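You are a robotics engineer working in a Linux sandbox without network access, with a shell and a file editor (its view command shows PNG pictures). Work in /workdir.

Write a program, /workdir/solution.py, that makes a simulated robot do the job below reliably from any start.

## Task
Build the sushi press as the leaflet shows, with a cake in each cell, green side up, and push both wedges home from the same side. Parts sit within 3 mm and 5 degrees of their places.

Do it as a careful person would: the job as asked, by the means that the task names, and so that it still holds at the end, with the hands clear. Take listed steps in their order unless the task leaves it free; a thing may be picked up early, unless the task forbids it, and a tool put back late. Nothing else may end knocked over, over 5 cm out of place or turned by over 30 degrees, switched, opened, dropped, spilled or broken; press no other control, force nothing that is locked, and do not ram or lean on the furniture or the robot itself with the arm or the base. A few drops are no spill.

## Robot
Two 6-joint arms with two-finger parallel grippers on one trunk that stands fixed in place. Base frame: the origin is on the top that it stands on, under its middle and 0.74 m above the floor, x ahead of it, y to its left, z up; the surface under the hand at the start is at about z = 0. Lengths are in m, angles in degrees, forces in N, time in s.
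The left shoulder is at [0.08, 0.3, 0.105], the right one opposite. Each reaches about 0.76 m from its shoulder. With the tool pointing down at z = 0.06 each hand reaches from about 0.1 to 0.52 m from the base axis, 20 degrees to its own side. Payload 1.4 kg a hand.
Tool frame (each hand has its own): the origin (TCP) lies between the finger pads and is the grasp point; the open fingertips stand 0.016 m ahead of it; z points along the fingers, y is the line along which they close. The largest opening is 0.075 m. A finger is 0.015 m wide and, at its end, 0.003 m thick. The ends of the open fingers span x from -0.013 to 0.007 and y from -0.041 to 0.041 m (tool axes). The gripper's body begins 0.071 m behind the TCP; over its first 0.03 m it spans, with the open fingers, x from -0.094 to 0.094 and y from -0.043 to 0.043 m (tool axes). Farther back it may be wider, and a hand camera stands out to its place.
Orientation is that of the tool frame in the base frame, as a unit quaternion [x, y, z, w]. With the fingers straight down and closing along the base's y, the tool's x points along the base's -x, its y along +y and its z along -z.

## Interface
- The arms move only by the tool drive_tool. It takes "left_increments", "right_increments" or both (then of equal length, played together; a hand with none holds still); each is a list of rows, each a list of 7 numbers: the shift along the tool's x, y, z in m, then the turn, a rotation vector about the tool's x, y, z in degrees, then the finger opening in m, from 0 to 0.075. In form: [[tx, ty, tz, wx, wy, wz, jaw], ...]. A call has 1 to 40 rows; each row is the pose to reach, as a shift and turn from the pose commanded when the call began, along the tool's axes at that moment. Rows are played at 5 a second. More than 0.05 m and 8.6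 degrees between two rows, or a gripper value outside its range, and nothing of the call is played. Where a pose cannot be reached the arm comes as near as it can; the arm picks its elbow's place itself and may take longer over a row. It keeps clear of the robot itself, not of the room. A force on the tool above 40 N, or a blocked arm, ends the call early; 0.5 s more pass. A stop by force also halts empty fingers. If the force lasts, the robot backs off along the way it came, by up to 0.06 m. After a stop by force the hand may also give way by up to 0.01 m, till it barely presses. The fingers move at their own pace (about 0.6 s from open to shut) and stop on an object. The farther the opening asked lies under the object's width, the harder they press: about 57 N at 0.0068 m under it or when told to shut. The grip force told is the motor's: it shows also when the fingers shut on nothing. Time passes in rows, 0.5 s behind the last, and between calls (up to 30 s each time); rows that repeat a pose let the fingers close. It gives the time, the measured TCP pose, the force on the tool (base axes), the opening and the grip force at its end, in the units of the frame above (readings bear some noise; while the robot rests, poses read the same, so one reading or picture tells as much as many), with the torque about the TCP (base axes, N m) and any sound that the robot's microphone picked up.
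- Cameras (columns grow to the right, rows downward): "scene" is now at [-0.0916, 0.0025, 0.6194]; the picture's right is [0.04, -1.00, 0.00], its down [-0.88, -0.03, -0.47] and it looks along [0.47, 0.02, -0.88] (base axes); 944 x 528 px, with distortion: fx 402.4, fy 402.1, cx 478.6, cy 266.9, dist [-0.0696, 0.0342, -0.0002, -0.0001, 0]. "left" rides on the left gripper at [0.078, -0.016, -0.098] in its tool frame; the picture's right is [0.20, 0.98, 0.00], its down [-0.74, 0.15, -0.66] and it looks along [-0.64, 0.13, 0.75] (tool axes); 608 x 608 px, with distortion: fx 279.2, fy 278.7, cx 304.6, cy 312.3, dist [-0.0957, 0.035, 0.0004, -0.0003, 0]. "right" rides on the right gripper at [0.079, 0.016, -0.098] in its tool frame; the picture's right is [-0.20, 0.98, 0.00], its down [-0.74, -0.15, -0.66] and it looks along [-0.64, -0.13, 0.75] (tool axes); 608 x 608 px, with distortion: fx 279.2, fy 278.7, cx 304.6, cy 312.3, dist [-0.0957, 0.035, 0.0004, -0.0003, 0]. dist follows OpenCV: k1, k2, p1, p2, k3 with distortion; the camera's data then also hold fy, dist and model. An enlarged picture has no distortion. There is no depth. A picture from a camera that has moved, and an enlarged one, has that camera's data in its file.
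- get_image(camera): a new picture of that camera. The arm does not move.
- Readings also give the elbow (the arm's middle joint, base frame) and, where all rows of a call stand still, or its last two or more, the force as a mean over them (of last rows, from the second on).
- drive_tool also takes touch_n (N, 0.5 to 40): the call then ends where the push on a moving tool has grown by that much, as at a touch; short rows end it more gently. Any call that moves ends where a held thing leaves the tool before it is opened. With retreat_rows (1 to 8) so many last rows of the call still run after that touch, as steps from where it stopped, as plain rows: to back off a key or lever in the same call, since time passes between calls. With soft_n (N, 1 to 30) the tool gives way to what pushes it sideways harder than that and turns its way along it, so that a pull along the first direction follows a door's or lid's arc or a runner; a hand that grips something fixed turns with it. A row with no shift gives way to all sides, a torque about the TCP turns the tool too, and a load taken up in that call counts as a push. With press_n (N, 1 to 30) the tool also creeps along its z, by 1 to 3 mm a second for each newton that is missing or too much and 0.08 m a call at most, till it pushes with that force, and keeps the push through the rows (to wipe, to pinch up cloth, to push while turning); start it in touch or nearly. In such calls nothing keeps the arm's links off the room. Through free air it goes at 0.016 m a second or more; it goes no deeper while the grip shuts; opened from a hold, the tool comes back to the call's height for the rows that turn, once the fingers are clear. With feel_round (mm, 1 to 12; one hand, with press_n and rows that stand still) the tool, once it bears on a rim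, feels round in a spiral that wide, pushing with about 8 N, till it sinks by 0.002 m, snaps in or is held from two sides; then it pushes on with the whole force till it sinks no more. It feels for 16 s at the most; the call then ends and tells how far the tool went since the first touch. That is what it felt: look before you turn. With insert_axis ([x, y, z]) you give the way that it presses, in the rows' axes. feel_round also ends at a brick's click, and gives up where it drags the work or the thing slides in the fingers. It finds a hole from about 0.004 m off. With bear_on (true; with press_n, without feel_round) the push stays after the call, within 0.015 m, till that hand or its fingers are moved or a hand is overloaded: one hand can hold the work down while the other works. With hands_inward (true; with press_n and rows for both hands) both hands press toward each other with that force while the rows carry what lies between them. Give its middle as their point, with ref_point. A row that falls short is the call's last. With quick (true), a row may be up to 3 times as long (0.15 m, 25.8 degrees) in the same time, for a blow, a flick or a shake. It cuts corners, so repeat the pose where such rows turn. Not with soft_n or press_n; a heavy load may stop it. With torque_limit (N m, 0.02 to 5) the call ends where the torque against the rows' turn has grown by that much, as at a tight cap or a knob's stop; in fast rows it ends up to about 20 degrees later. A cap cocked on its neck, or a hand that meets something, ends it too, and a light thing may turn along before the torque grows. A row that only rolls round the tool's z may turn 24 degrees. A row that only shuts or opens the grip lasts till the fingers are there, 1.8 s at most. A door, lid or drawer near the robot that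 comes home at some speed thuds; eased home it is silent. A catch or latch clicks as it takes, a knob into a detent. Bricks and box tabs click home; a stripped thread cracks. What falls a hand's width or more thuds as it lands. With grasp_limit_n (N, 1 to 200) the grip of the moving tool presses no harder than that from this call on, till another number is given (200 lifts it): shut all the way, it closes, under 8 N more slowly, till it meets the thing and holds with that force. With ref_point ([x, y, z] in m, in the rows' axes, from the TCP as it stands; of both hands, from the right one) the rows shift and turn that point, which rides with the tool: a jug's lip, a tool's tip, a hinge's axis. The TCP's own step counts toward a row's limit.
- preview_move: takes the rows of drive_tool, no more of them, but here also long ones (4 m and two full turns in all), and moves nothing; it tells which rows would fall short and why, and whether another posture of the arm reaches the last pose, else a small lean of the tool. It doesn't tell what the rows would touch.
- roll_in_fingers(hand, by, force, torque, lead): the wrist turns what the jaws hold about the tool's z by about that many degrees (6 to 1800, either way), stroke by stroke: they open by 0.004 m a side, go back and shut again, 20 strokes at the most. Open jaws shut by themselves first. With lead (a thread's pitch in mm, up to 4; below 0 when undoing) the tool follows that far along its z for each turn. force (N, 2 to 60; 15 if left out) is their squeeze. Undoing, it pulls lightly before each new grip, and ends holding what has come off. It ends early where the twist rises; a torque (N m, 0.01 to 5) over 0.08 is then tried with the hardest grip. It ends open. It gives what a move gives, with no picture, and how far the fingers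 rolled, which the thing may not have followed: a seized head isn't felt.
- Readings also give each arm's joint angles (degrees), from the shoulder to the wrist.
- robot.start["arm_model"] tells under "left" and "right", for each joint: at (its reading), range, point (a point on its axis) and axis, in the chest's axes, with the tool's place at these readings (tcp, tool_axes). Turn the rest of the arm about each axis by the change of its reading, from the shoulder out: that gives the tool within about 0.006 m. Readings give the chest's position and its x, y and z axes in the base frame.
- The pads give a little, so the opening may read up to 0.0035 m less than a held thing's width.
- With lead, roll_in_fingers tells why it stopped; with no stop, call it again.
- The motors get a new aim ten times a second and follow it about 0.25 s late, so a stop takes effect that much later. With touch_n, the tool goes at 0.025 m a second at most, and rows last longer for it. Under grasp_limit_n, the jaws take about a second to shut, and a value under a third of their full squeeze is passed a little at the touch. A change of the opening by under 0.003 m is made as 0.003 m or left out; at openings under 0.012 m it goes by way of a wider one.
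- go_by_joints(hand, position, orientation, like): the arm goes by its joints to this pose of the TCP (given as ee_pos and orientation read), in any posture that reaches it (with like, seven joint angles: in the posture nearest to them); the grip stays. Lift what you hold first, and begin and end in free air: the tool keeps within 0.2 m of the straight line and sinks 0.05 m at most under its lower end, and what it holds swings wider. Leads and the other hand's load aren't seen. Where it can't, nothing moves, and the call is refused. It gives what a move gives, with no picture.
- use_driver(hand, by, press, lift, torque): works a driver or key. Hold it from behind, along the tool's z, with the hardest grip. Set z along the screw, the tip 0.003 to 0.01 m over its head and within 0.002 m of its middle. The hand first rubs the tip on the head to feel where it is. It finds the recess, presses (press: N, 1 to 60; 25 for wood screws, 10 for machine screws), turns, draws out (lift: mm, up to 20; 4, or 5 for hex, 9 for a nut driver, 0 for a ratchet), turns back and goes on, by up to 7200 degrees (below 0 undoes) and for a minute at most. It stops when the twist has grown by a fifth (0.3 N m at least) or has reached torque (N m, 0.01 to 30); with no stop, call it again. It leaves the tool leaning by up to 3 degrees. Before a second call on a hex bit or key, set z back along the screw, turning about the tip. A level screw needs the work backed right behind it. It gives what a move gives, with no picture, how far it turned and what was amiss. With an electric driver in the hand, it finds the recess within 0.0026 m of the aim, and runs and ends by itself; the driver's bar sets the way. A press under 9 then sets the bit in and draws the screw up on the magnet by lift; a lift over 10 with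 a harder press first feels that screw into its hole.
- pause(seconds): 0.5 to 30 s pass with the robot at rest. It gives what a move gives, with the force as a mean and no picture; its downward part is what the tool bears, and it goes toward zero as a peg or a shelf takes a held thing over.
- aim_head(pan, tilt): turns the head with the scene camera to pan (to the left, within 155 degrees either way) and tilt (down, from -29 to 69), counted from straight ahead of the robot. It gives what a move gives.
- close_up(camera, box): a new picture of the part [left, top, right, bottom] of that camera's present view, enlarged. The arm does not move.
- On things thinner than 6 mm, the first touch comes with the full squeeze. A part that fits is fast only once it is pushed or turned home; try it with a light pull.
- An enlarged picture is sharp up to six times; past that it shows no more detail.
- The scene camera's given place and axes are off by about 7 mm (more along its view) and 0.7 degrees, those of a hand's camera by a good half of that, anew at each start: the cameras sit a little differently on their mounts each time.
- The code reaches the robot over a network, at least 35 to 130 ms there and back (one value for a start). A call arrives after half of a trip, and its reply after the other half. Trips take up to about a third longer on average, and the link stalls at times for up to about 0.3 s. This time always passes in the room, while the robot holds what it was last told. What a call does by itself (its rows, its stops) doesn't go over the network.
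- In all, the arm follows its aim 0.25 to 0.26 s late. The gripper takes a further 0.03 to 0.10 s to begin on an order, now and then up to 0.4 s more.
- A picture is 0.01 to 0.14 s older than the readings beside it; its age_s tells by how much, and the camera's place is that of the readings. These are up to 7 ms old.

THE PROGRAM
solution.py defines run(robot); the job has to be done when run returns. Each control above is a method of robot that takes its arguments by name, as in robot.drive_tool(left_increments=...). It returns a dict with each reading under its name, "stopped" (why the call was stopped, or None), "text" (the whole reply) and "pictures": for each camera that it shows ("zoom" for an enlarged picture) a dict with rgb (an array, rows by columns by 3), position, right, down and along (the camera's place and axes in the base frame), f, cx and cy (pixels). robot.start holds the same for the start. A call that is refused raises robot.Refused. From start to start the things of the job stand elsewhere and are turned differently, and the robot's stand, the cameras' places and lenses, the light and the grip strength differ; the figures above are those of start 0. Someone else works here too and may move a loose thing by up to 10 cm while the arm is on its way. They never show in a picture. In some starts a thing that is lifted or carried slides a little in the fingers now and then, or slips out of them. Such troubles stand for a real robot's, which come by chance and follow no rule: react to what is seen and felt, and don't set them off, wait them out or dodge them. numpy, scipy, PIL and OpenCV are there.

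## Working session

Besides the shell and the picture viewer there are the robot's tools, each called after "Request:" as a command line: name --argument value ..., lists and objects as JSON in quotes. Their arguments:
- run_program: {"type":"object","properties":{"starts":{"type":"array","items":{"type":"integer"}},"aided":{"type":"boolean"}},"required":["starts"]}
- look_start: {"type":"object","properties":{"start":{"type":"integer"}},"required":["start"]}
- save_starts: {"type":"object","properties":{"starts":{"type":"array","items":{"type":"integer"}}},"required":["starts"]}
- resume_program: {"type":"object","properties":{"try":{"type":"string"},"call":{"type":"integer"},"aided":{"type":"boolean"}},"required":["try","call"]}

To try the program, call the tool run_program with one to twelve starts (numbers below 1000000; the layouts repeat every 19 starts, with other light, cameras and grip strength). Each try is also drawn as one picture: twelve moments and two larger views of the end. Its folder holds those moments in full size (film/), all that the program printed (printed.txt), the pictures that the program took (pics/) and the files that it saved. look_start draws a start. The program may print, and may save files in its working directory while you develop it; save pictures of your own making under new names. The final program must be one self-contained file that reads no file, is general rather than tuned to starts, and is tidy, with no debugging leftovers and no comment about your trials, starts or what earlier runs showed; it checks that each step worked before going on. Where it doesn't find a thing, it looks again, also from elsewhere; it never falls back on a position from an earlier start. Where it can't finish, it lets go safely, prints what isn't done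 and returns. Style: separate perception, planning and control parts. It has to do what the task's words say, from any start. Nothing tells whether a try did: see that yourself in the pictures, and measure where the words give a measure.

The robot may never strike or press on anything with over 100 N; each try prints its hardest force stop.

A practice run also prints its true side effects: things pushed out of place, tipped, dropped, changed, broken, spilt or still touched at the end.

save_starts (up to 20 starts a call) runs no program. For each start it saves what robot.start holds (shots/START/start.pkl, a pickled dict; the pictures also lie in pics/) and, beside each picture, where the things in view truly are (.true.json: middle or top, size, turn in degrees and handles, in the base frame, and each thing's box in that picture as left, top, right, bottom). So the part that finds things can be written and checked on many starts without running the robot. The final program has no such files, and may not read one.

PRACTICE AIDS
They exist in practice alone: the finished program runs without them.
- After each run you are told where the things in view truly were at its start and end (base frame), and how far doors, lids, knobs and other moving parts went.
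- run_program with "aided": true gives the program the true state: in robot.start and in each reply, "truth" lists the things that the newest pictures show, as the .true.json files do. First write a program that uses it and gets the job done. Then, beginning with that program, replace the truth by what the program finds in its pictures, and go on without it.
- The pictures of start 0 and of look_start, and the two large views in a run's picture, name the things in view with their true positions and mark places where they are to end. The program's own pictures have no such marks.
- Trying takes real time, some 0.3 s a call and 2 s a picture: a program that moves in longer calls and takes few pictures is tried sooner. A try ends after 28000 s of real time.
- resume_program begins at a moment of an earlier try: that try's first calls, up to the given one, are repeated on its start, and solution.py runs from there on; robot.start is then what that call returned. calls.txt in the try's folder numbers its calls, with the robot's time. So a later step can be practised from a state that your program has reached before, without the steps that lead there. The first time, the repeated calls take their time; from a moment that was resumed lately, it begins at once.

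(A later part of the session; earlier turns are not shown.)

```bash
        body, self.held = self.held, None
        if body:
            body.ride_on(None)
        self.set_jaw(jaw)

E
cat > src/62_eyes.py <<'E'

# ======================================================================================
# Perception: taking pictures and keeping the world up to date
# ======================================================================================
SURE, GOOD = 0.7, 0.52


def box_round(lens, camera, points, margin):
    """The box of a camera's plain picture that holds the points and a margin (m) round them."""
    points = (np.asarray(points)[:, None] + margin * np.vstack([np.eye(3), -np.eye(3)])).reshape(-1, 3)
    local = apply(inverse(camera), points)
    flat = np.clip(local[:, :2] / np.maximum(local[:, 2:], 0.02), -1.4, 1.4)
    square = np.minimum((flat ** 2).sum(1, keepdims=True), 2.0)
    pixels = flat * (1 + lens['dist'][0] * square + lens['dist'][1] * square ** 2) * lens['f'] + (lens['cx'], lens['cy'])
    size = np.array(lens['rgb'].shape[1::-1])
    span = size * np.clip((np.ptp(np.clip(pixels, 0, size), axis=0) / size).max(), 0.22, 1)
    middle = (np.clip(pixels, 0, size).min(0) + np.clip(pixels, 0, size).max(0)) / 2
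    corner = np.clip(middle - span / 2, 0, size - span)
    return [int(v) for v in np.r_[corner, corner + span]]


def carried_over(covariance, source, target):
    """The covariance of one frame's pose as felt in another frame."""
    A = adjoint(inverse(target) @ source)
    return A @ covariance @ A.T


class Eyes:
    """Takes pictures and fits the world and the arms' calibrations to them."""

    def __init__(self, rig, arms, world):
        self.rig, self.arms, self.world = rig, arms, world
        self.lenses, self.whites = rig.robot.start['pictures'], {}
        self.scene = self.scene_prior = None

    def _picture(self, name, camera=None, points=None, margin=0.0):
        lens = self.lenses[name]
        box = [0, 0, *lens['rgb'].shape[1::-1]] if points is None else box_round(lens, camera.T, points, margin)
        return self.rig.call('close_up', camera=name, box=box)['pictures']['zoom']

    def _classified(self, name, view, whole):
        """Whole pictures tell the colour of the table in this camera, by which materials are told apart."""
        whites = self.whites.setdefault(name, [])
        white = view.table_colour() if whole and len(whites) < 3 else None
        if white is not None:
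            whites.append(white)
        view.classify(np.median(whites, axis=0) if whites else np.full(3, np.median(view.coarse)))
        return view

    def aim_head(self, pan):
        self.rig.call('aim_head', pan=float(pan), tilt=58.0)
        self.scene = None

    def scene_view(self, points=None, margin=0.0):
        picture = self._picture('scene', self.scene, points, margin)
        if self.scene is None:
            self.scene = Node(told_pose(picture))
            self.scene_prior = Prior(self.scene, spread((5, 5, 8), 0.6))
        screens = [node for arm in self.arms.values() for node in arm.nodes()]
        return self._classified('scene', View(picture, self.scene, screens, 4 * MM), points is None)

    def hand_view(self, arm, points=None, margin=0.0):
        picture = self._picture(arm.side, arm.camera, points, margin)
        arm.update(told_pose(picture) @ inverse(arm.calibration.told_mount))
        screens = arm.nodes()
        for node in screens[len(LINKS):]:
            node.ride_on(arm.camera)
        view = View(picture, arm.camera, screens[:2] + screens[len(LINKS):-1], (1.2 if arm.calibrated else 4) * MM)
        return self._classified(arm.side, view, points is None)

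    def _learn(self, arm, covariance):
        arm.calibration.learn(arm.q, arm.camera.T, covariance)

    def _expect(self, arm):
        mean, covariance = arm.calibration.expected_camera(arm.q)
        return Prior(arm.camera, covariance, mean)

    # ---------------------------------------------------------------- the scene camera
    def find_base(self):
        """Finds the base in the whole scene picture."""
        view = self.scene_view()
        zone = self.world.zone() if self.world.home is not None else ((0.1, 0.6), (-0.45, 0.45))
        seated = self.world.press()[1:] if self.world.of_kind('base') else []
        found = search({'base': 1}, [view], [], zone, 0.25 if seated else 0.4)
        if not found:
            return None
        T = max((found[0].T @ flip for flip in symmetries('base')), key=lambda T: T[0, 1])
        if self.world.home is None:
            self.world.bodies.append(found[0])
            self.world.home = T[:3, 3] * (1, 1, 0)
        self.world.base.T = T
        return view

    def check_press(self, views=None):
        """Follows small shifts of the press in the scene camera; False if it is not where it was."""
        base = self.world.base
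        views = views or [self.scene_view(base.corners(), 10 * MM)]
        before, pairs = base.T, [(view, body) for view in views for body in self.world.press()]
        share, number, _ = locate(pairs, self.world.bodies, Prior(base, base.level_spread((2, 2, 0.01), (0.01, 0.01, 1))), 2)
        if share < GOOD or number < 150:
            base.T = before
        return share >= GOOD or number < 150

    def survey(self, wide=None):
        """Looks the whole table over with the scene camera: forgets what has moved and searches for what is missing."""
        world, first = self.world, wide is not None
        (near, far), (right, left) = world.zone() * (1, 0.97) + ((0.06, 0), (0.04, 0))
        x, y = (near + far) / 2 - 0.04, world.home[1]
        views = [self.scene_view([(a, b, 0) for a in xs for b in ys], 10 * MM)
                 for xs in ((near, x), (x, far)) for ys in ((right + 0.08, y), (y, left - 0.08))]
        views.append(wide or self.scene_view())
        if first:
            self._level_scene(views)
        elif not self.check_press(views) and not (self.find_base() and self.check_press(views)):
            raise Trouble('the press is not to be seen')
        for body in world.loose() + ([] if first else world.of_kind(*BOARDS)):
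            traces = trace_all([(view, body) for view in views], world.bodies, 5)
            share, number = agreement(traces, 2.5)
            if share < 0.45 or number < 25:
                world.bodies.remove(body)
        for kinds in SEARCH_ROUNDS[1:]:
            world.bodies += search(world.missing(kinds), views, world.bodies, world.zone(), 0.4 if kinds == BOARDS else 0.47)
            if first and kinds == BOARDS:
                self._level_scene(views)
                self._find_leaflet(views)
        if first:
            self._level_scene(views)
        return views[-1]

    def _level_scene(self, views):
        """Corrects the scene camera's pose so that the things found lie flat on the table."""
        world, things = self.world, [body for body in self.world.bodies if body.kind != 'leaflet']
        for reach in (6, 4):
            priors = [(world.ground() if body.kind in RESTS else Ground([])).resting_prior(body, 20, 5) for body in things]
            refine([(view, body) for view in views for body in things], world.bodies, priors + [self.scene_prior], reach)
        for body in world.of_kind('base', *BOARDS):
            body.T = Ground([]).resting_prior(body, 1, 1).mean

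    def _find_leaflet(self, views):
        """The leaflet stands behind the press; where it isn't made out, the arms keep further off."""
        leaflet = Body('leaflet', pose(self.world.home + (0.164, 0, 0)))
        prior = Prior(leaflet, spread((18, 18, 1), (0.3, 1, 4)))
        if locate([(view, leaflet) for view in views], self.world.bodies + [leaflet], prior, 5)[0] < GOOD:
            leaflet.T = moved(prior.mean, -0.02 * X)
        self.world.bodies.append(leaflet)

    # ---------------------------------------------------------------- the hands' cameras
    def fit_press(self, arm, views, without=None):
        """Finds where the hand's camera is against the press; False if the press doesn't show as it should."""
        pairs = [(view, body) for view in views for body in self.world.press() if body is not without]
        before, prior = arm.camera.T, self._expect(arm)
        wider = Prior(arm.camera, prior.covariance + carried_over(spread((1.5, 1.5, 0.5), 0.3), self.world.base.T, before), prior.mean)
        share, number, _ = locate(pairs, self.world.bodies, wider, 3 if arm.calibrated else 8)
        if share < GOOD or number < 100:
            arm.camera.T = before
            return False
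        self._learn(arm, refine(pairs, self.world.bodies, [prior], 4)[1][arm.camera])
        return True

    def fit_held(self, arm, view):
        """Finds how the held part sits in the fingers; False if it doesn't show there."""
        body, before = arm.held, arm.held.T
        pads, fits = inverse(before) @ arm.tool() @ PAD, []
        for shifts, turns in (((2, 1.5, 2), (1.2, 2.5, 1.2)), ((8, 2, 8), (3, 12, 3))):
            body.T = before
            share, number, _ = locate([(view, body)], self.world.bodies, Prior(body, spread(shifts, turns, pads)), 4)
            fits.append((share * (number > 30) - 0.03 * len(fits), body.T))
            if fits[-1][0] > SURE - 0.05:
                break
        share, T = max(fits, key=lambda fit: fit[0])
        body.T = T if share > GOOD - 0.07 else before
        return share > GOOD - 0.07

    def learn_from_grip(self, arm, grip):
        """The part's faces lie against the pads, which shows where the camera is on the hand."""
        mount = inverse(arm.held.T @ grip.square) @ arm.camera.T
        arm.calibration.learn_mount(mount, spread((50, 0.5, 50), (1, 30, 1), inverse(mount) @ PAD))
        arm.calibration.pin(arm.q, arm.camera.T)

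    def fit_loose(self, arm, body):
        """Finds a loose part near where it should be, from close by; False if it isn't there."""
        world, view = self.world, self.hand_view(arm, body.corners(), 22 * MM)
        camera_prior, prior = self._expect(arm), world.ground().resting_prior(body, 2, 2)
        play = carried_over(camera_prior.covariance, arm.camera.T, body.T) + spread(1.5, min(4.0, 0.1 / body.shape.radius))
        share, number, _ = locate([(view, body)], world.bodies, Prior(body, prior.covariance + play), 5)
        if share < SURE - 0.1 * (body.kind != 'wedge'):
            rival = self._search_near(body, [view], 40 * MM)
            if rival and rival.agreement > share + 0.03:
                body.T = rival.T
                return True
        if share < GOOD or number < 40:
            return False
        before = arm.camera.T, body.T
        covariances = refine([(view, body)], world.bodies, [camera_prior, prior], 4)[1]
        if camera_prior.cost() + prior.cost() < 25:
            self._learn(arm, covariances[arm.camera])
        else:
            arm.camera.T, body.T = before
        return True

    def _search_near(self, body, views, reach):
        others = [b for b in self.world.bodies if b is not body]
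        found = search({body.kind: 1}, views, others, body.middle()[:2, None] + (-reach, reach))
        return found[0] if found else None

    def find_again(self, arm, body):
        """Searches the hand's whole picture for a part that has gone from its place; forgets it if it isn't there."""
        found = self._search_near(body, [self.hand_view(arm)], 0.14)
        if found:
            body.T = found.T
        else:
            self.world.bodies.remove(body)

    def fit_seated(self, arm, slot, fall):
        """Finds a part that was let go that far out of its slot; False if it doesn't show near there."""
        body, base = slot.body, self.world.base
        view = self.hand_view(arm, body.corners(), 30 * MM)
        self.fit_press(arm, [view], without=body)
        home, fits = body.T, []
        for out in dict.fromkeys((0.0, fall / 2, fall)):
            body.T = moved(home, out * base.T[:3, :3] @ slot.way)
            prior = Prior(body, body.level_spread(2 + out / (4 * MM), min(4.0, 0.15 / body.shape.radius)))
            fits.append((locate([(view, body)], self.world.bodies, prior, 3)[0] - 0.02 * len(fits), body.T))
        share, body.T = max(fits, key=lambda fit: fit[0])
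        return share > GOOD - 0.07

    def search_missing(self, arm):
        """Searches the hand's whole picture for whatever is missing; gives the view."""
        view = self.hand_view(arm)
        for kinds in SEARCH_ROUNDS[2:]:
            self.world.bodies += search(self.world.missing(kinds), [view], self.world.bodies, self.world.zone())
        return view

E
python3 - <<'E'
s=open('/workdir/src/32_search.py').read()
s=s.replace("self.kind, self.quality, self.rested = kind, 0.0, []","self.kind, self.agreement, self.quality, self.rested = kind, 0.0, 0.0, []")
s=s.replace("share, number, _ = locate([(view, body) for view in views], known + [body], prior, 2)\n        body.quality = (0.75 * share + 0.25 * score)","body.agreement, number, _ = locate([(view, body) for view in views], known + [body], prior, 2)\n        body.quality = (0.75 * body.agreement + 0.25 * score)")
s=s.replace("ground, sightings = Ground(b for b in known if b.kind != 'leaflet'), []\n    for number, view in enumerate(views):","ground, sightings = Ground(b for b in known if b.kind in ('base',) + BOARDS or b.carrier in known), []\n    for number, view in enumerate(views if wanted else ()):")
open('/workdir/src/32_search.py','w').write(s)
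E
cat > src/70_job.py <<'E'

# ======================================================================================
# Control: the job
# ======================================================================================
FOLDED = np.array([0, 0, 0, 70, 0, 0]) * DEG
SQUEEZE, SOFT_SQUEEZE = 40.0, 4.5
LIGHT_TOUCH, FIRM_TOUCH = 4.0, 8.0
MOVES_PER_SLOT = 18


class Job:
    """Builds the press slot by slot, and looks after each step whether it worked."""

    def __init__(self, robot):
        self.rig, self.world = Rig(robot), World()
        self.arms = {side: Arm(self.rig, side) for side in SIDES}
        self.calibrations = {side: arm.calibration for side, arm in self.arms.items()}
        self.eyes = Eyes(self.rig, self.arms, self.world)

    # ---------------------------------------------------------------- getting about
    def mover(self, arm):
        others = [node for other in self.arms.values() if other is not arm for node in other.nodes()]
        return arm.mover(Space(self.world.obstacles(without=arm.held) + others))

    def travel(self, arm, q):
        margins = (10 * MM, 5 * MM) if arm.calibrated else (24 * MM, 14 * MM)
        path = self.mover(arm).path(arm.q, q, margins)
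        if path is None:
            raise Trouble(f'no free way for the {arm.side} arm')
        arm.follow(path)

    def park(self, arm):
        if travel(arm.q, PARKED[arm.side]) > 30 * MM:
            self.travel(arm, PARKED[arm.side])

    def use(self, side):
        """Gets the other arm out of the way and this one ready."""
        arm = self.arms[side]
        for other in self.arms.values():
            if other is not arm:
                self.park(other)
        if not arm.calibrated:
            self.calibrate(arm)
        return arm

    def calibrate(self, arm):
        """Looks at the press from postures that tell most about where the arm truly is."""
        base, good = self.world.base, 0
        arm.set_jaw(WIDEST)
        postures = self.mover(arm).viewpoints(base.T[:3, 3] + 0.04 * Z, (0.2, 0.32), [], 60)
        while good < 5:
            if len(postures) < 8 - good:
                raise Trouble(f'the {arm.side} camera does not make out the press')
            gains = [np.linalg.slogdet(arm.calibration.expected_camera(q)[1])[1] - 2 * travel(arm.q, q) for q in postures]
            self.travel(arm, postures.pop(int(np.argmax(gains))))
            view = self.eyes.hand_view(arm, base.corners() if good > 1 else None, 10 * MM)
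            good += self.eyes.fit_press(arm, [view])
        arm.calibrated = True

    # ---------------------------------------------------------------- finding things
    def prepare(self):
        for arm in self.arms.values():
            arm.follow([arm.q, FOLDED, PARKED[arm.side]])
        pan = self.rig.readings['head pan, tilt'][0]
        for change in (0, 15, -15, 35, -35):
            self.eyes.aim_head(pan + change)
            wide = self.eyes.find_base()
            if wide:
                self.sweep(self.eyes.survey(wide))
                return
        raise Trouble('the base of the press is not to be seen')

    def survey(self):
        for arm in self.arms.values():
            self.park(arm)
        self.sweep(self.eyes.survey())

    def sweep(self, wide):
        """Searches with the hands' cameras for parts still missing, first where the scene camera could not see."""
        grid = np.stack(np.meshgrid(*[np.arange(*span, 0.02) for span in self.world.zone()], [0.02], indexing='ij'), -1)[:, :, 0]
        spots = grid.reshape(-1, 3)
        weights = np.where(wide.inside(wide.project(spots), 10) & wide.unhidden(spots, self.world.bodies), 1.0, 8.0)
        weights[(spots[:, 0] < 0.04) | ~in_sight(spots.mean(0) + 100 * Z, spots, self.world.obstacles()[1:], 0.0)] = 0.0
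        for _ in range(14):
            if not self.world.missing(RESTS) or any(arm.held for arm in self.arms.values()):
                return
            target = spots[(ndimage.gaussian_filter(weights.reshape(grid.shape[:2]), 3).ravel() * (weights > 0)).argmax()]
            weights[np.linalg.norm(spots - target, axis=1) < 0.05] = 0.0
            arm = self.use('left' if target[1] > 0 else 'right')
            arm.set_jaw(WIDEST)
            postures = self.mover(arm).viewpoints(target, (0.2, 0.33), self.world.obstacles()[1:], 12)
            if postures:
                self.travel(arm, min(postures, key=lambda q: travel(arm.q, q)))
                view = self.eyes.search_missing(arm)
                near = np.linalg.norm(spots - arm.camera.T[:3, 3], axis=1) < 0.42
                weights[near & view.inside(view.project(spots), 50) & view.unhidden(spots, self.world.bodies)] = 0.0

    # ---------------------------------------------------------------- taking a part
    def pick(self, slot):
        choice = choose_part(self.world, self.calibrations, slot)
        if choice is None:
            raise Trouble(f'no {slot.kind} can be taken')
        router, visit = choice
        arm, body = self.use(visit.side), router.body
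        if arm.jaw < visit.jaw - 1 * MM or arm.jaw > visit.jaw + 1 * MM:
            self.back_off(arm)
            arm.set_jaw(visit.jaw)
        self.travel(arm, arm.calibration.joints(moved(visit.T, visit.away)))
        if not self.eyes.fit_loose(arm, body):
            self.eyes.find_again(arm, body)
            return
        planned, visit = visit, router.take(arm.side, visit.grip, body.T)
        if visit is None or np.greater(distance(visit.T, planned.T), (9 * MM, 12 * DEG)).any():
            return
        self.grasp(arm, body, visit)

    def back_off(self, arm):
        way = self.mover(arm).way_out(arm.q, 20 * MM)
        if way:
            arm.follow(way)

    def grasp(self, arm, body, visit):
        soft, grip = body.kind == 'cake', visit.grip
        arm.jaw = visit.jaw
        arm.slide(moved(visit.T, visit.away))
        arm.feel_to(moved(visit.T, 4 * MM * unit(visit.away)), LIGHT_TOUCH)
        if arm.feel_to(visit.T, LIGHT_TOUCH) > 3 * MM:
            arm.slide(moved(visit.T, visit.away))
            raise Trouble(f'the fingers met something on their way to the {body.kind}')
        arm.set_jaw(0.0, grasp_limit_n=SOFT_SQUEEZE if soft else SQUEEZE)
        if not grip.width - 4.5 * MM < arm.width() < grip.width + 3 * MM:
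            arm.set_jaw(max(visit.jaw, min(arm.width() + 6 * MM, WIDEST)))
            arm.slide(moved(visit.T, visit.away))
            raise Trouble(f'the fingers did not close on the {body.kind} as they should')
        arm.take_hold(body, grip)
        arm.slide(moved(arm.tool(), FIRST_LIFT * Z))
        if not self.eyes.fit_held(arm, self.eyes.hand_view(arm, body.corners(), 10 * MM)):
            raise Trouble(f'the {body.kind} does not show in the fingers')
        if not soft and not grip.askew.any():
            self.eyes.learn_from_grip(arm, grip)

    # ---------------------------------------------------------------- putting it down
    def put(self, arm, slot):
        if not self.eyes.check_press():
            raise Trouble('the press is not where it was')
        router = Router(self.world, self.calibrations, arm.held, slot)
        visit = router.next_visit(arm.side, arm.grip())
        if visit is None:
            raise Trouble(f'no place for the {arm.held.kind} as it is held')
        if visit.drop is None:
            self.set_down(arm, visit)
        else:
            self.insert(arm, slot, router, visit)

    def carry_to(self, arm, part):
        self.travel(arm, arm.calibration.joints(part @ arm.grip().T))

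    def look_at_held(self, arm, *points):
        view = self.eyes.hand_view(arm, np.vstack([arm.held.corners(), *points]), 15 * MM)
        if not self.eyes.fit_held(arm, view):
            raise Trouble(f'the {arm.held.kind} does not show in the fingers')
        return view

    def release(self, arm, visit):
        arm.let_go(visit.jaw)
        if arm.slide(moved(arm.tool(), visit.away)):
            raise Trouble('the opened hand is caught')

    def set_down(self, arm, visit):
        body = arm.held
        self.carry_to(arm, moved(visit.part, 25 * MM * Z))
        self.look_at_held(arm)
        arm.slide(moved(visit.part, 12 * MM * Z) @ arm.grip().T)
        arm.feel_to(moved(visit.part, -3 * MM * Z) @ arm.grip().T, LIGHT_TOUCH)
        self.release(arm, visit)
        body.T = self.world.ground().resting_prior(body, 1, 1).mean
        body.rested.append(body.T)

    def insert(self, arm, slot, router, visit):
        body, base = arm.held, self.world.base
        home = inverse(base.T) @ moved(visit.part, -visit.drop * router.way)

        def part_at(out):
            return base.T @ moved(home, out * slot.way)
        self.carry_to(arm, part_at(slot.clear))
        self.align(arm, part_at(slot.clear), part_at(0))
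        visit = router.seat(arm.side, arm.grip())
        if visit is None or distance(visit.part, part_at(0))[1] > 1:
            return
        if slot.clear > slot.entry + 15 * MM:
            arm.feel_to(part_at(slot.entry + 5 * MM) @ arm.grip().T, LIGHT_TOUCH)
            self.align(arm, part_at(slot.entry + 5 * MM), part_at(0))
        beyond = 0.0 if visit.drop else 1.5 * MM
        left = arm.feel_to(part_at(visit.drop - beyond) @ arm.grip().T, LIGHT_TOUCH if body.kind == 'cake' else FIRM_TOUCH)
        if left > beyond + 2.5 * MM:
            arm.slide(part_at(slot.clear) @ arm.grip().T)
            print(f'The {slot.name} stuck {(left - beyond) / MM:.0f} mm short of its place.')
            return
        self.release(arm, visit)
        self.world.seat(slot, body)
        self.confirm(arm, slot, visit.drop)

    def align(self, arm, part, home):
        """Brings the held part to a pose by the press, as the hand's camera sees them both."""
        corners = arm.held.shape.corners
        for _ in range(4):
            view = self.look_at_held(arm, apply(home, corners))
            if not self.eyes.fit_press(arm, [view]) and not self.eyes.fit_press(arm, [self.eyes.hand_view(arm)]):
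                raise Trouble('the press does not show where it should')
            error = np.linalg.norm(arm.held.corners() - apply(part, corners), axis=1).max()
            if error > 0.6 * MM:
                arm.feel_to(part @ arm.grip().T, FIRM_TOUCH)
            if error < 2.5 * MM:
                return

    def confirm(self, arm, slot, fall):
        """Looks whether the part sits in its place; if not, it counts as loose again."""
        body, seen = slot.body, self.eyes.fit_seated(arm, slot, fall)
        offset, angle = slot.offset(self.world.base, body)
        if seen and np.abs(offset).max() < (3.5 if body.kind == 'cake' else 2) * MM and angle < 4 * DEG:
            self.world.seat(slot, body)
            return
        slot.body = None
        body.ride_on(None)
        print(f'The {slot.name} does not sit in its place.')

    # ---------------------------------------------------------------- the whole
    def recover(self):
        for arm in self.arms.values():
            if arm.held and arm.width() < arm.held_width - max(4.5 * MM, 0.25 * arm.held_width):
                self.world.bodies.remove(arm.held)
                arm.held = None
        self.survey()

    def fill(self, slot):
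        troubled = False
        for _ in range(MOVES_PER_SLOT):
            try:
                if troubled or self.world.missing(RESTS):
                    self.recover()
                troubled = False
                holder = next((arm for arm in self.arms.values() if arm.held), None)
                if holder:
                    self.put(holder, slot)
                else:
                    self.pick(slot)
            except Trouble as trouble:
                print(f'{slot.name}: {trouble}.')
                troubled = True
            if slot.body:
                return True
        return False

    def build(self):
        self.prepare()
        for slot in self.world.slots:
            if not self.fill(slot):
                return

    def leave(self):
        for arm in self.arms.values():
            self.park(arm)


def run(robot):
    job = Job(robot)
    try:
        job.build()
        job.leave()
    except Trouble as trouble:
        print(f'Giving up: {trouble}.')
    undone = [slot.name for slot in job.world.slots if not slot.body]
    print('Not in place: ' + ', '.join(undone) + '.' if undone else 'The press is built.')
E
cat > dev/tail.py <<'E'

# ---------------- dev harness ----------------
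import pickle,time,traceback,sys,os
np.set_printoptions(precision=1,suppress=True,linewidth=200)
_log=open('dev.txt','w'); _t0=time.time(); _n=[0]; _job=[None]; _truth=[[]]; _pic=[0]
_NAMES={'sushi press base':'base','long mould wall':'long wall','thick end wall':'end wall','thin divider':'divider','knotweed sushi cake':'cake','pressing lid':'lid','cross bar':'bar','wedge':'wedge','sushi mould board':'mould board','sushi cake board':'cake board'}
def L(*a):
    print('%4.0f %4.0f #%d'%(time.time()-_t0,_job[0].rig.readings.get('time_s',0) if _job[0] else 0,_n[0]),*a,file=_log,flush=True)
def _tw(T): return to_twist(T)/np.r_[[MM]*3,[DEG]*3]
class _Robot:
    def __init__(s,r):
        s.r=r; s.start=r.start; s.Refused=r.Refused; s.f=None if os.environ.get('REPLAY') else open('calls.pkl','wb'); s.save('start',{},r.start); _truth[0]=r.start.get('truth',[])
    def save(s,name,kw,rep):
        if s.f is None: return
        rep=dict(rep); rep['pictures']={k:dict(p,rgb=cv2.imencode('.png',np.ascontiguousarray(p['rgb']),[cv2.IMWRITE_PNG_COMPRESSION,1])[1]) for k,p in (rep.get('pictures') or {}).items()}
        pickle.dump((name,kw,rep),s.f); s.f.flush()
    def __getattr__(s,name):
        def f(**kw):
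            rep=getattr(s.r,name)(**kw); _n[0]+=1; s.save(name,kw,rep)
            if rep.get('truth'): _truth[0]=rep['truth']
            if name=='drive_tool':
                side='left' if 'left_increments' in kw else 'right'
                snd=[l for l in rep.get('text','').split('\n') if 'sound' in l.lower() or 'heard' in l.lower()]
                if rep['stopped'] or snd or 'touch_n' in kw or 'short' in rep.get('text',''): L('      drive',side,len(kw[side+'_increments']),np.array(kw[side+'_increments'][-1][:3])/MM,{k:v for k,v in kw.items() if 'incr' not in k},'F',np.array(rep[side+'_contact_force']),'w %.1f'%(rep[side+'_gripper_width']/MM),(rep['stopped'] or '')[:70],snd or '','SHORT' if 'short' in rep.get('text','') else '')
            return rep
        return f
def _err(b):
    ts=[t for t in _truth[0] if _NAMES.get(t['name'])==b.kind]
    if not ts: return ''
    t=min(ts,key=lambda t:np.linalg.norm(b.middle()-t['centre']))
    return 'err %s yaw %.0f/%.0f tilt %.0f/%.0f'%((b.middle()-t['centre'])/MM,math.atan2(b.T[1,0],b.T[0,0])/DEG,t['yaw'],math.acos(min(1,b.T[2,2]))/DEG,t['tilt'])
def _draw(views,bodies,tag):
    for view in views:
        im=np.ascontiguousarray((255*(view.rgb[...,::-1]/255)**.75).astype(np.uint8))
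        for b in bodies:
            if not view.shows(b): continue
            t=Trace(view,b,_job[0].world.bodies,most=500)
            for u in view.project(apply(b.T,t.points)): cv2.circle(im,tuple(np.round(u*16).astype(int)),12,(255,0,0) if b.carrier is not view.camera else (0,0,255),-1,cv2.LINE_AA,4)
        cv2.putText(im,'%d %s'%(_n[0],tag),(4,16),0,.55,(0,255,255),2)
        os.makedirs('ov',exist_ok=True); _pic[0]+=1; cv2.imwrite('ov/%03d_%03d_%s.jpg'%(_n[0],_pic[0],tag),im)
def _wrap(cls,name,after=None,before=None):
    f=getattr(cls,name)
    def g(s,*a,**k):
        c=before(s,*a,**k) if before else None
        r=f(s,*a,**k)
        if after: after(s,r,c,*a,**k)
        return r
    setattr(cls,name,g)
_last=[None]; _views=[]
_locate=locate
def locate(*a,**k):
    r=_locate(*a,**k); _last[0]='%.2f/%d'%r[:2]; return r
_wrap(Eyes,'hand_view',lambda s,r,c,*a,**k:_views.append(r) or _views.__delitem__(slice(0,-5)))
_wrap(Eyes,'scene_view',lambda s,r,c,*a,**k:_views.append(r) or _views.__delitem__(slice(0,-5)))
def _a(s,r,c,arm,views,without=None):
    L('    press',arm.side,r,_last[0],'cam moved',_tw(inverse(c)@arm.camera.T),'mount',arm.calibration.state[12:15]/MM,'sd',np.sqrt(np.diag(arm.calibration.covariance)[12:15])/MM)
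    if without is None: _draw(views,s.world.bodies,'press')
_wrap(Eyes,'fit_press',_a,lambda s,arm,*a,**k:arm.camera.T)
def _a(s,r,c,arm,view):
    P=inverse(arm.tool()@PAD); L('    held',r,_last[0],'moved',_tw(P@arm.held.T@inverse(P@c)),'w %.1f'%(arm.width()/MM),_err(arm.held))
    if sys._getframe(2).f_code.co_name!='look_at_held' or not r: _draw([view],[arm.held],'held')
_wrap(Eyes,'fit_held',_a,lambda s,arm,view:arm.held.T)
def _a(s,r,c,arm,body):
    L('    loose',body.kind,r,_last[0],'moved',_tw(inverse(c[0])@body.T),'cam',_tw(inverse(c[1])@arm.camera.T),_err(body)); _draw(_views[-1:],s.world.bodies,'loose')
_wrap(Eyes,'fit_loose',_a,lambda s,arm,body:(body.T,arm.camera.T))
def _a(s,r,c,arm,slot,fall):
    o,a=slot.offset(s.world.base,slot.body); L('    seated',r,_last[0],o/MM,'%.1f deg'%(a/DEG),_err(slot.body)); _draw(_views[-1:],s.world.bodies,'seated')
_wrap(Eyes,'fit_seated',_a)
_wrap(Eyes,'check_press',lambda s,r,c,*a:L('    check',r,_last[0],_tw(inverse(c)@s.world.base.T)),lambda s,*a:s.world.base.T)
def _a(s,r,c,*a):
    L('  survey: missing',s.world.missing(COUNTS),'cam',_tw(inverse(s.scene_prior.mean)@s.scene.T))
    for b in s.world.bodies: L('      %-11s q%.2f'%(b.kind,b.quality),b.middle()/MM,'tilt %.0f'%(math.acos(min(1,b.T[2,2]))/DEG),_err(b))
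    _draw(_views[-5:],s.world.bodies,'survey')
_wrap(Eyes,'survey',_a)
_wrap(Eyes,'search_missing',lambda s,r,c,arm:(L('    sweep missing',s.world.missing(RESTS)),_draw([r],s.world.bodies,'sweep')))
_wrap(Eyes,'find_again',lambda s,r,c,arm,b:(L('    find again',b in s.world.bodies,b.middle()/MM,_err(b)),_draw(_views[-1:],s.world.bodies,'again')))
def _v(v): return v and '%s w%.0f tilt %.0f %s jaw %.0f g%.1f c%.1f drop %s at %s'%(v.side,v.grip.width/MM,math.acos(min(1,-v.T[2,2]))/DEG,'cam-low' if v.T[2,0]<-.1 else 'cam-high' if v.T[2,0]>.1 else '',v.jaw/MM,getattr(v.grip,'cost',0),v.cost,v.drop,v.T[:3,3]/MM)
_choose=choose_part
def choose_part(w,c,slot):
    r=_choose(w,c,slot); L('PICK',slot.name,r and _v(r[1]),r and (r[1].grip.askew/DEG if r[1].grip.askew.any() else '')); return r
_wrap(Router,'next_visit',lambda s,r,c,*a:L('PUT',_v(r)))
_wrap(Arm,'feel_to',lambda s,r,c,T,f:L('    feel_to left %.1f'%(r/MM),(s.tool()[:3,3]-T[:3,3])/MM,'%.1f deg'%(distance(s.tool(),T)[1]/DEG)))
_wrap(Arm,'set_jaw',lambda s,r,c,jaw,**k:k and L('    shut',k,'w %.1f'%(s.width()/MM),'N',s.rig.readings[s.side+'_gripper_force']))
_wrap(Job,'__init__',lambda s,r,c,*a:_job.__setitem__(0,s))
_print=print
def print(*a,**k):
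    _print(*a,**k)
    if not k: L('!!',*a)
_run=run
def run(robot):
    try: _run(_Robot(robot))
    except Exception: print(traceback.format_exc()[-1500:])
    L('end')
E
cat > dev/replay.py <<'E'
# replays a logged try offline with the present code, till the calls diverge:  python3 dev/replay.py runs/NNN [loose]
import sys,os,glob,pickle
os.environ['REPLAY']='1'
d=os.path.abspath(glob.glob(sys.argv[1]+'*')[0]); os.makedirs('/tmp/replay',exist_ok=True); os.system('rm -rf /tmp/replay/*'); os.chdir('/tmp/replay')
for f in sorted(glob.glob('/workdir/src/*.py'))+['/workdir/dev/tail.py']: exec(compile(open(f).read(),f,'exec'))
def calls(d):
    f=open(d+'/calls.pkl','rb')
    while True:
        try: name,kw,rep=pickle.load(f)
        except EOFError: return
        for p in rep['pictures'].values(): p['rgb']=cv2.imdecode(p['rgb'],-1)
        yield name,kw,rep
class End(BaseException): pass
class Replay:
    class Refused(Exception): pass
    def __init__(s): s.it=calls(d); s.start=next(s.it)[2]
    def __getattr__(s,name):
        def f(**kw):
            n,k,rep=next(s.it,(None,None,None))
            if n!=name or set(k)!=set(kw) or _n[0]>=int(os.environ.get('STOP',1e9)): L('diverged',n,name); raise End
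            return rep
        return f
if __name__=='__main__':
    try: run(Replay())
    except End: pass
E
./mk.sh src/*.py dev/tail.py; python3 -m pyflakes solution.py 2>/dev/null | head; cd /tmp && python3 -c "
import time;t=time.time();exec(open('/workdir/solution.py').read());print(time.time()-t)
for s in SIDES:
  c=Calibration(s,pose((.078,0,-.098)))
  for q in (FOLDED,PARKED[s]): print(tool_pose(s,q)[:3,3],lowest(hand_clouds(tool_pose(s,q),.075,c.mount())))
"
```

```text
4.779468774795532
[0.4 0.3 0.2] 0.17071375319493534
[-0.1  0.5  0.1] 0.12477041717161155
[ 0.4 -0.3  0.2] 0.17071375319493534
[-0.1 -0.5  0.1] 0.12477041717161155
```

```bash
cd /workdir && ls && wc -l src/*.py dev/tail.py && cat mk.sh
```

```text
dev
exp
mk.sh
old
pics
runs
shots
solution.py
src
start0
    96 src/10_geometry.py
   128 src/20_solids.py
    43 src/22_robot_shapes.py
    99 src/24_shapes.py
   374 src/30_vision.py
   184 src/32_search.py
    85 src/34_world.py
   131 src/40_kinematics.py
   194 src/50_space.py
    97 src/52_grips.py
   280 src/54_routes.py
   134 src/60_arms.py
   233 src/62_eyes.py
   273 src/70_job.py
    93 dev/tail.py
  2444 total
#!/bin/bash
cat "$@" > /workdir/solution.py
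## Control facts (run 009): stiffness ~2.3 N/mm; settle +-0.5 mm; touch_n=4 stops at contact; rows relative to *reading* (stateless). Park q=(+-115,5,5,75,0,0), head (-3,58) sees nearly all.
```

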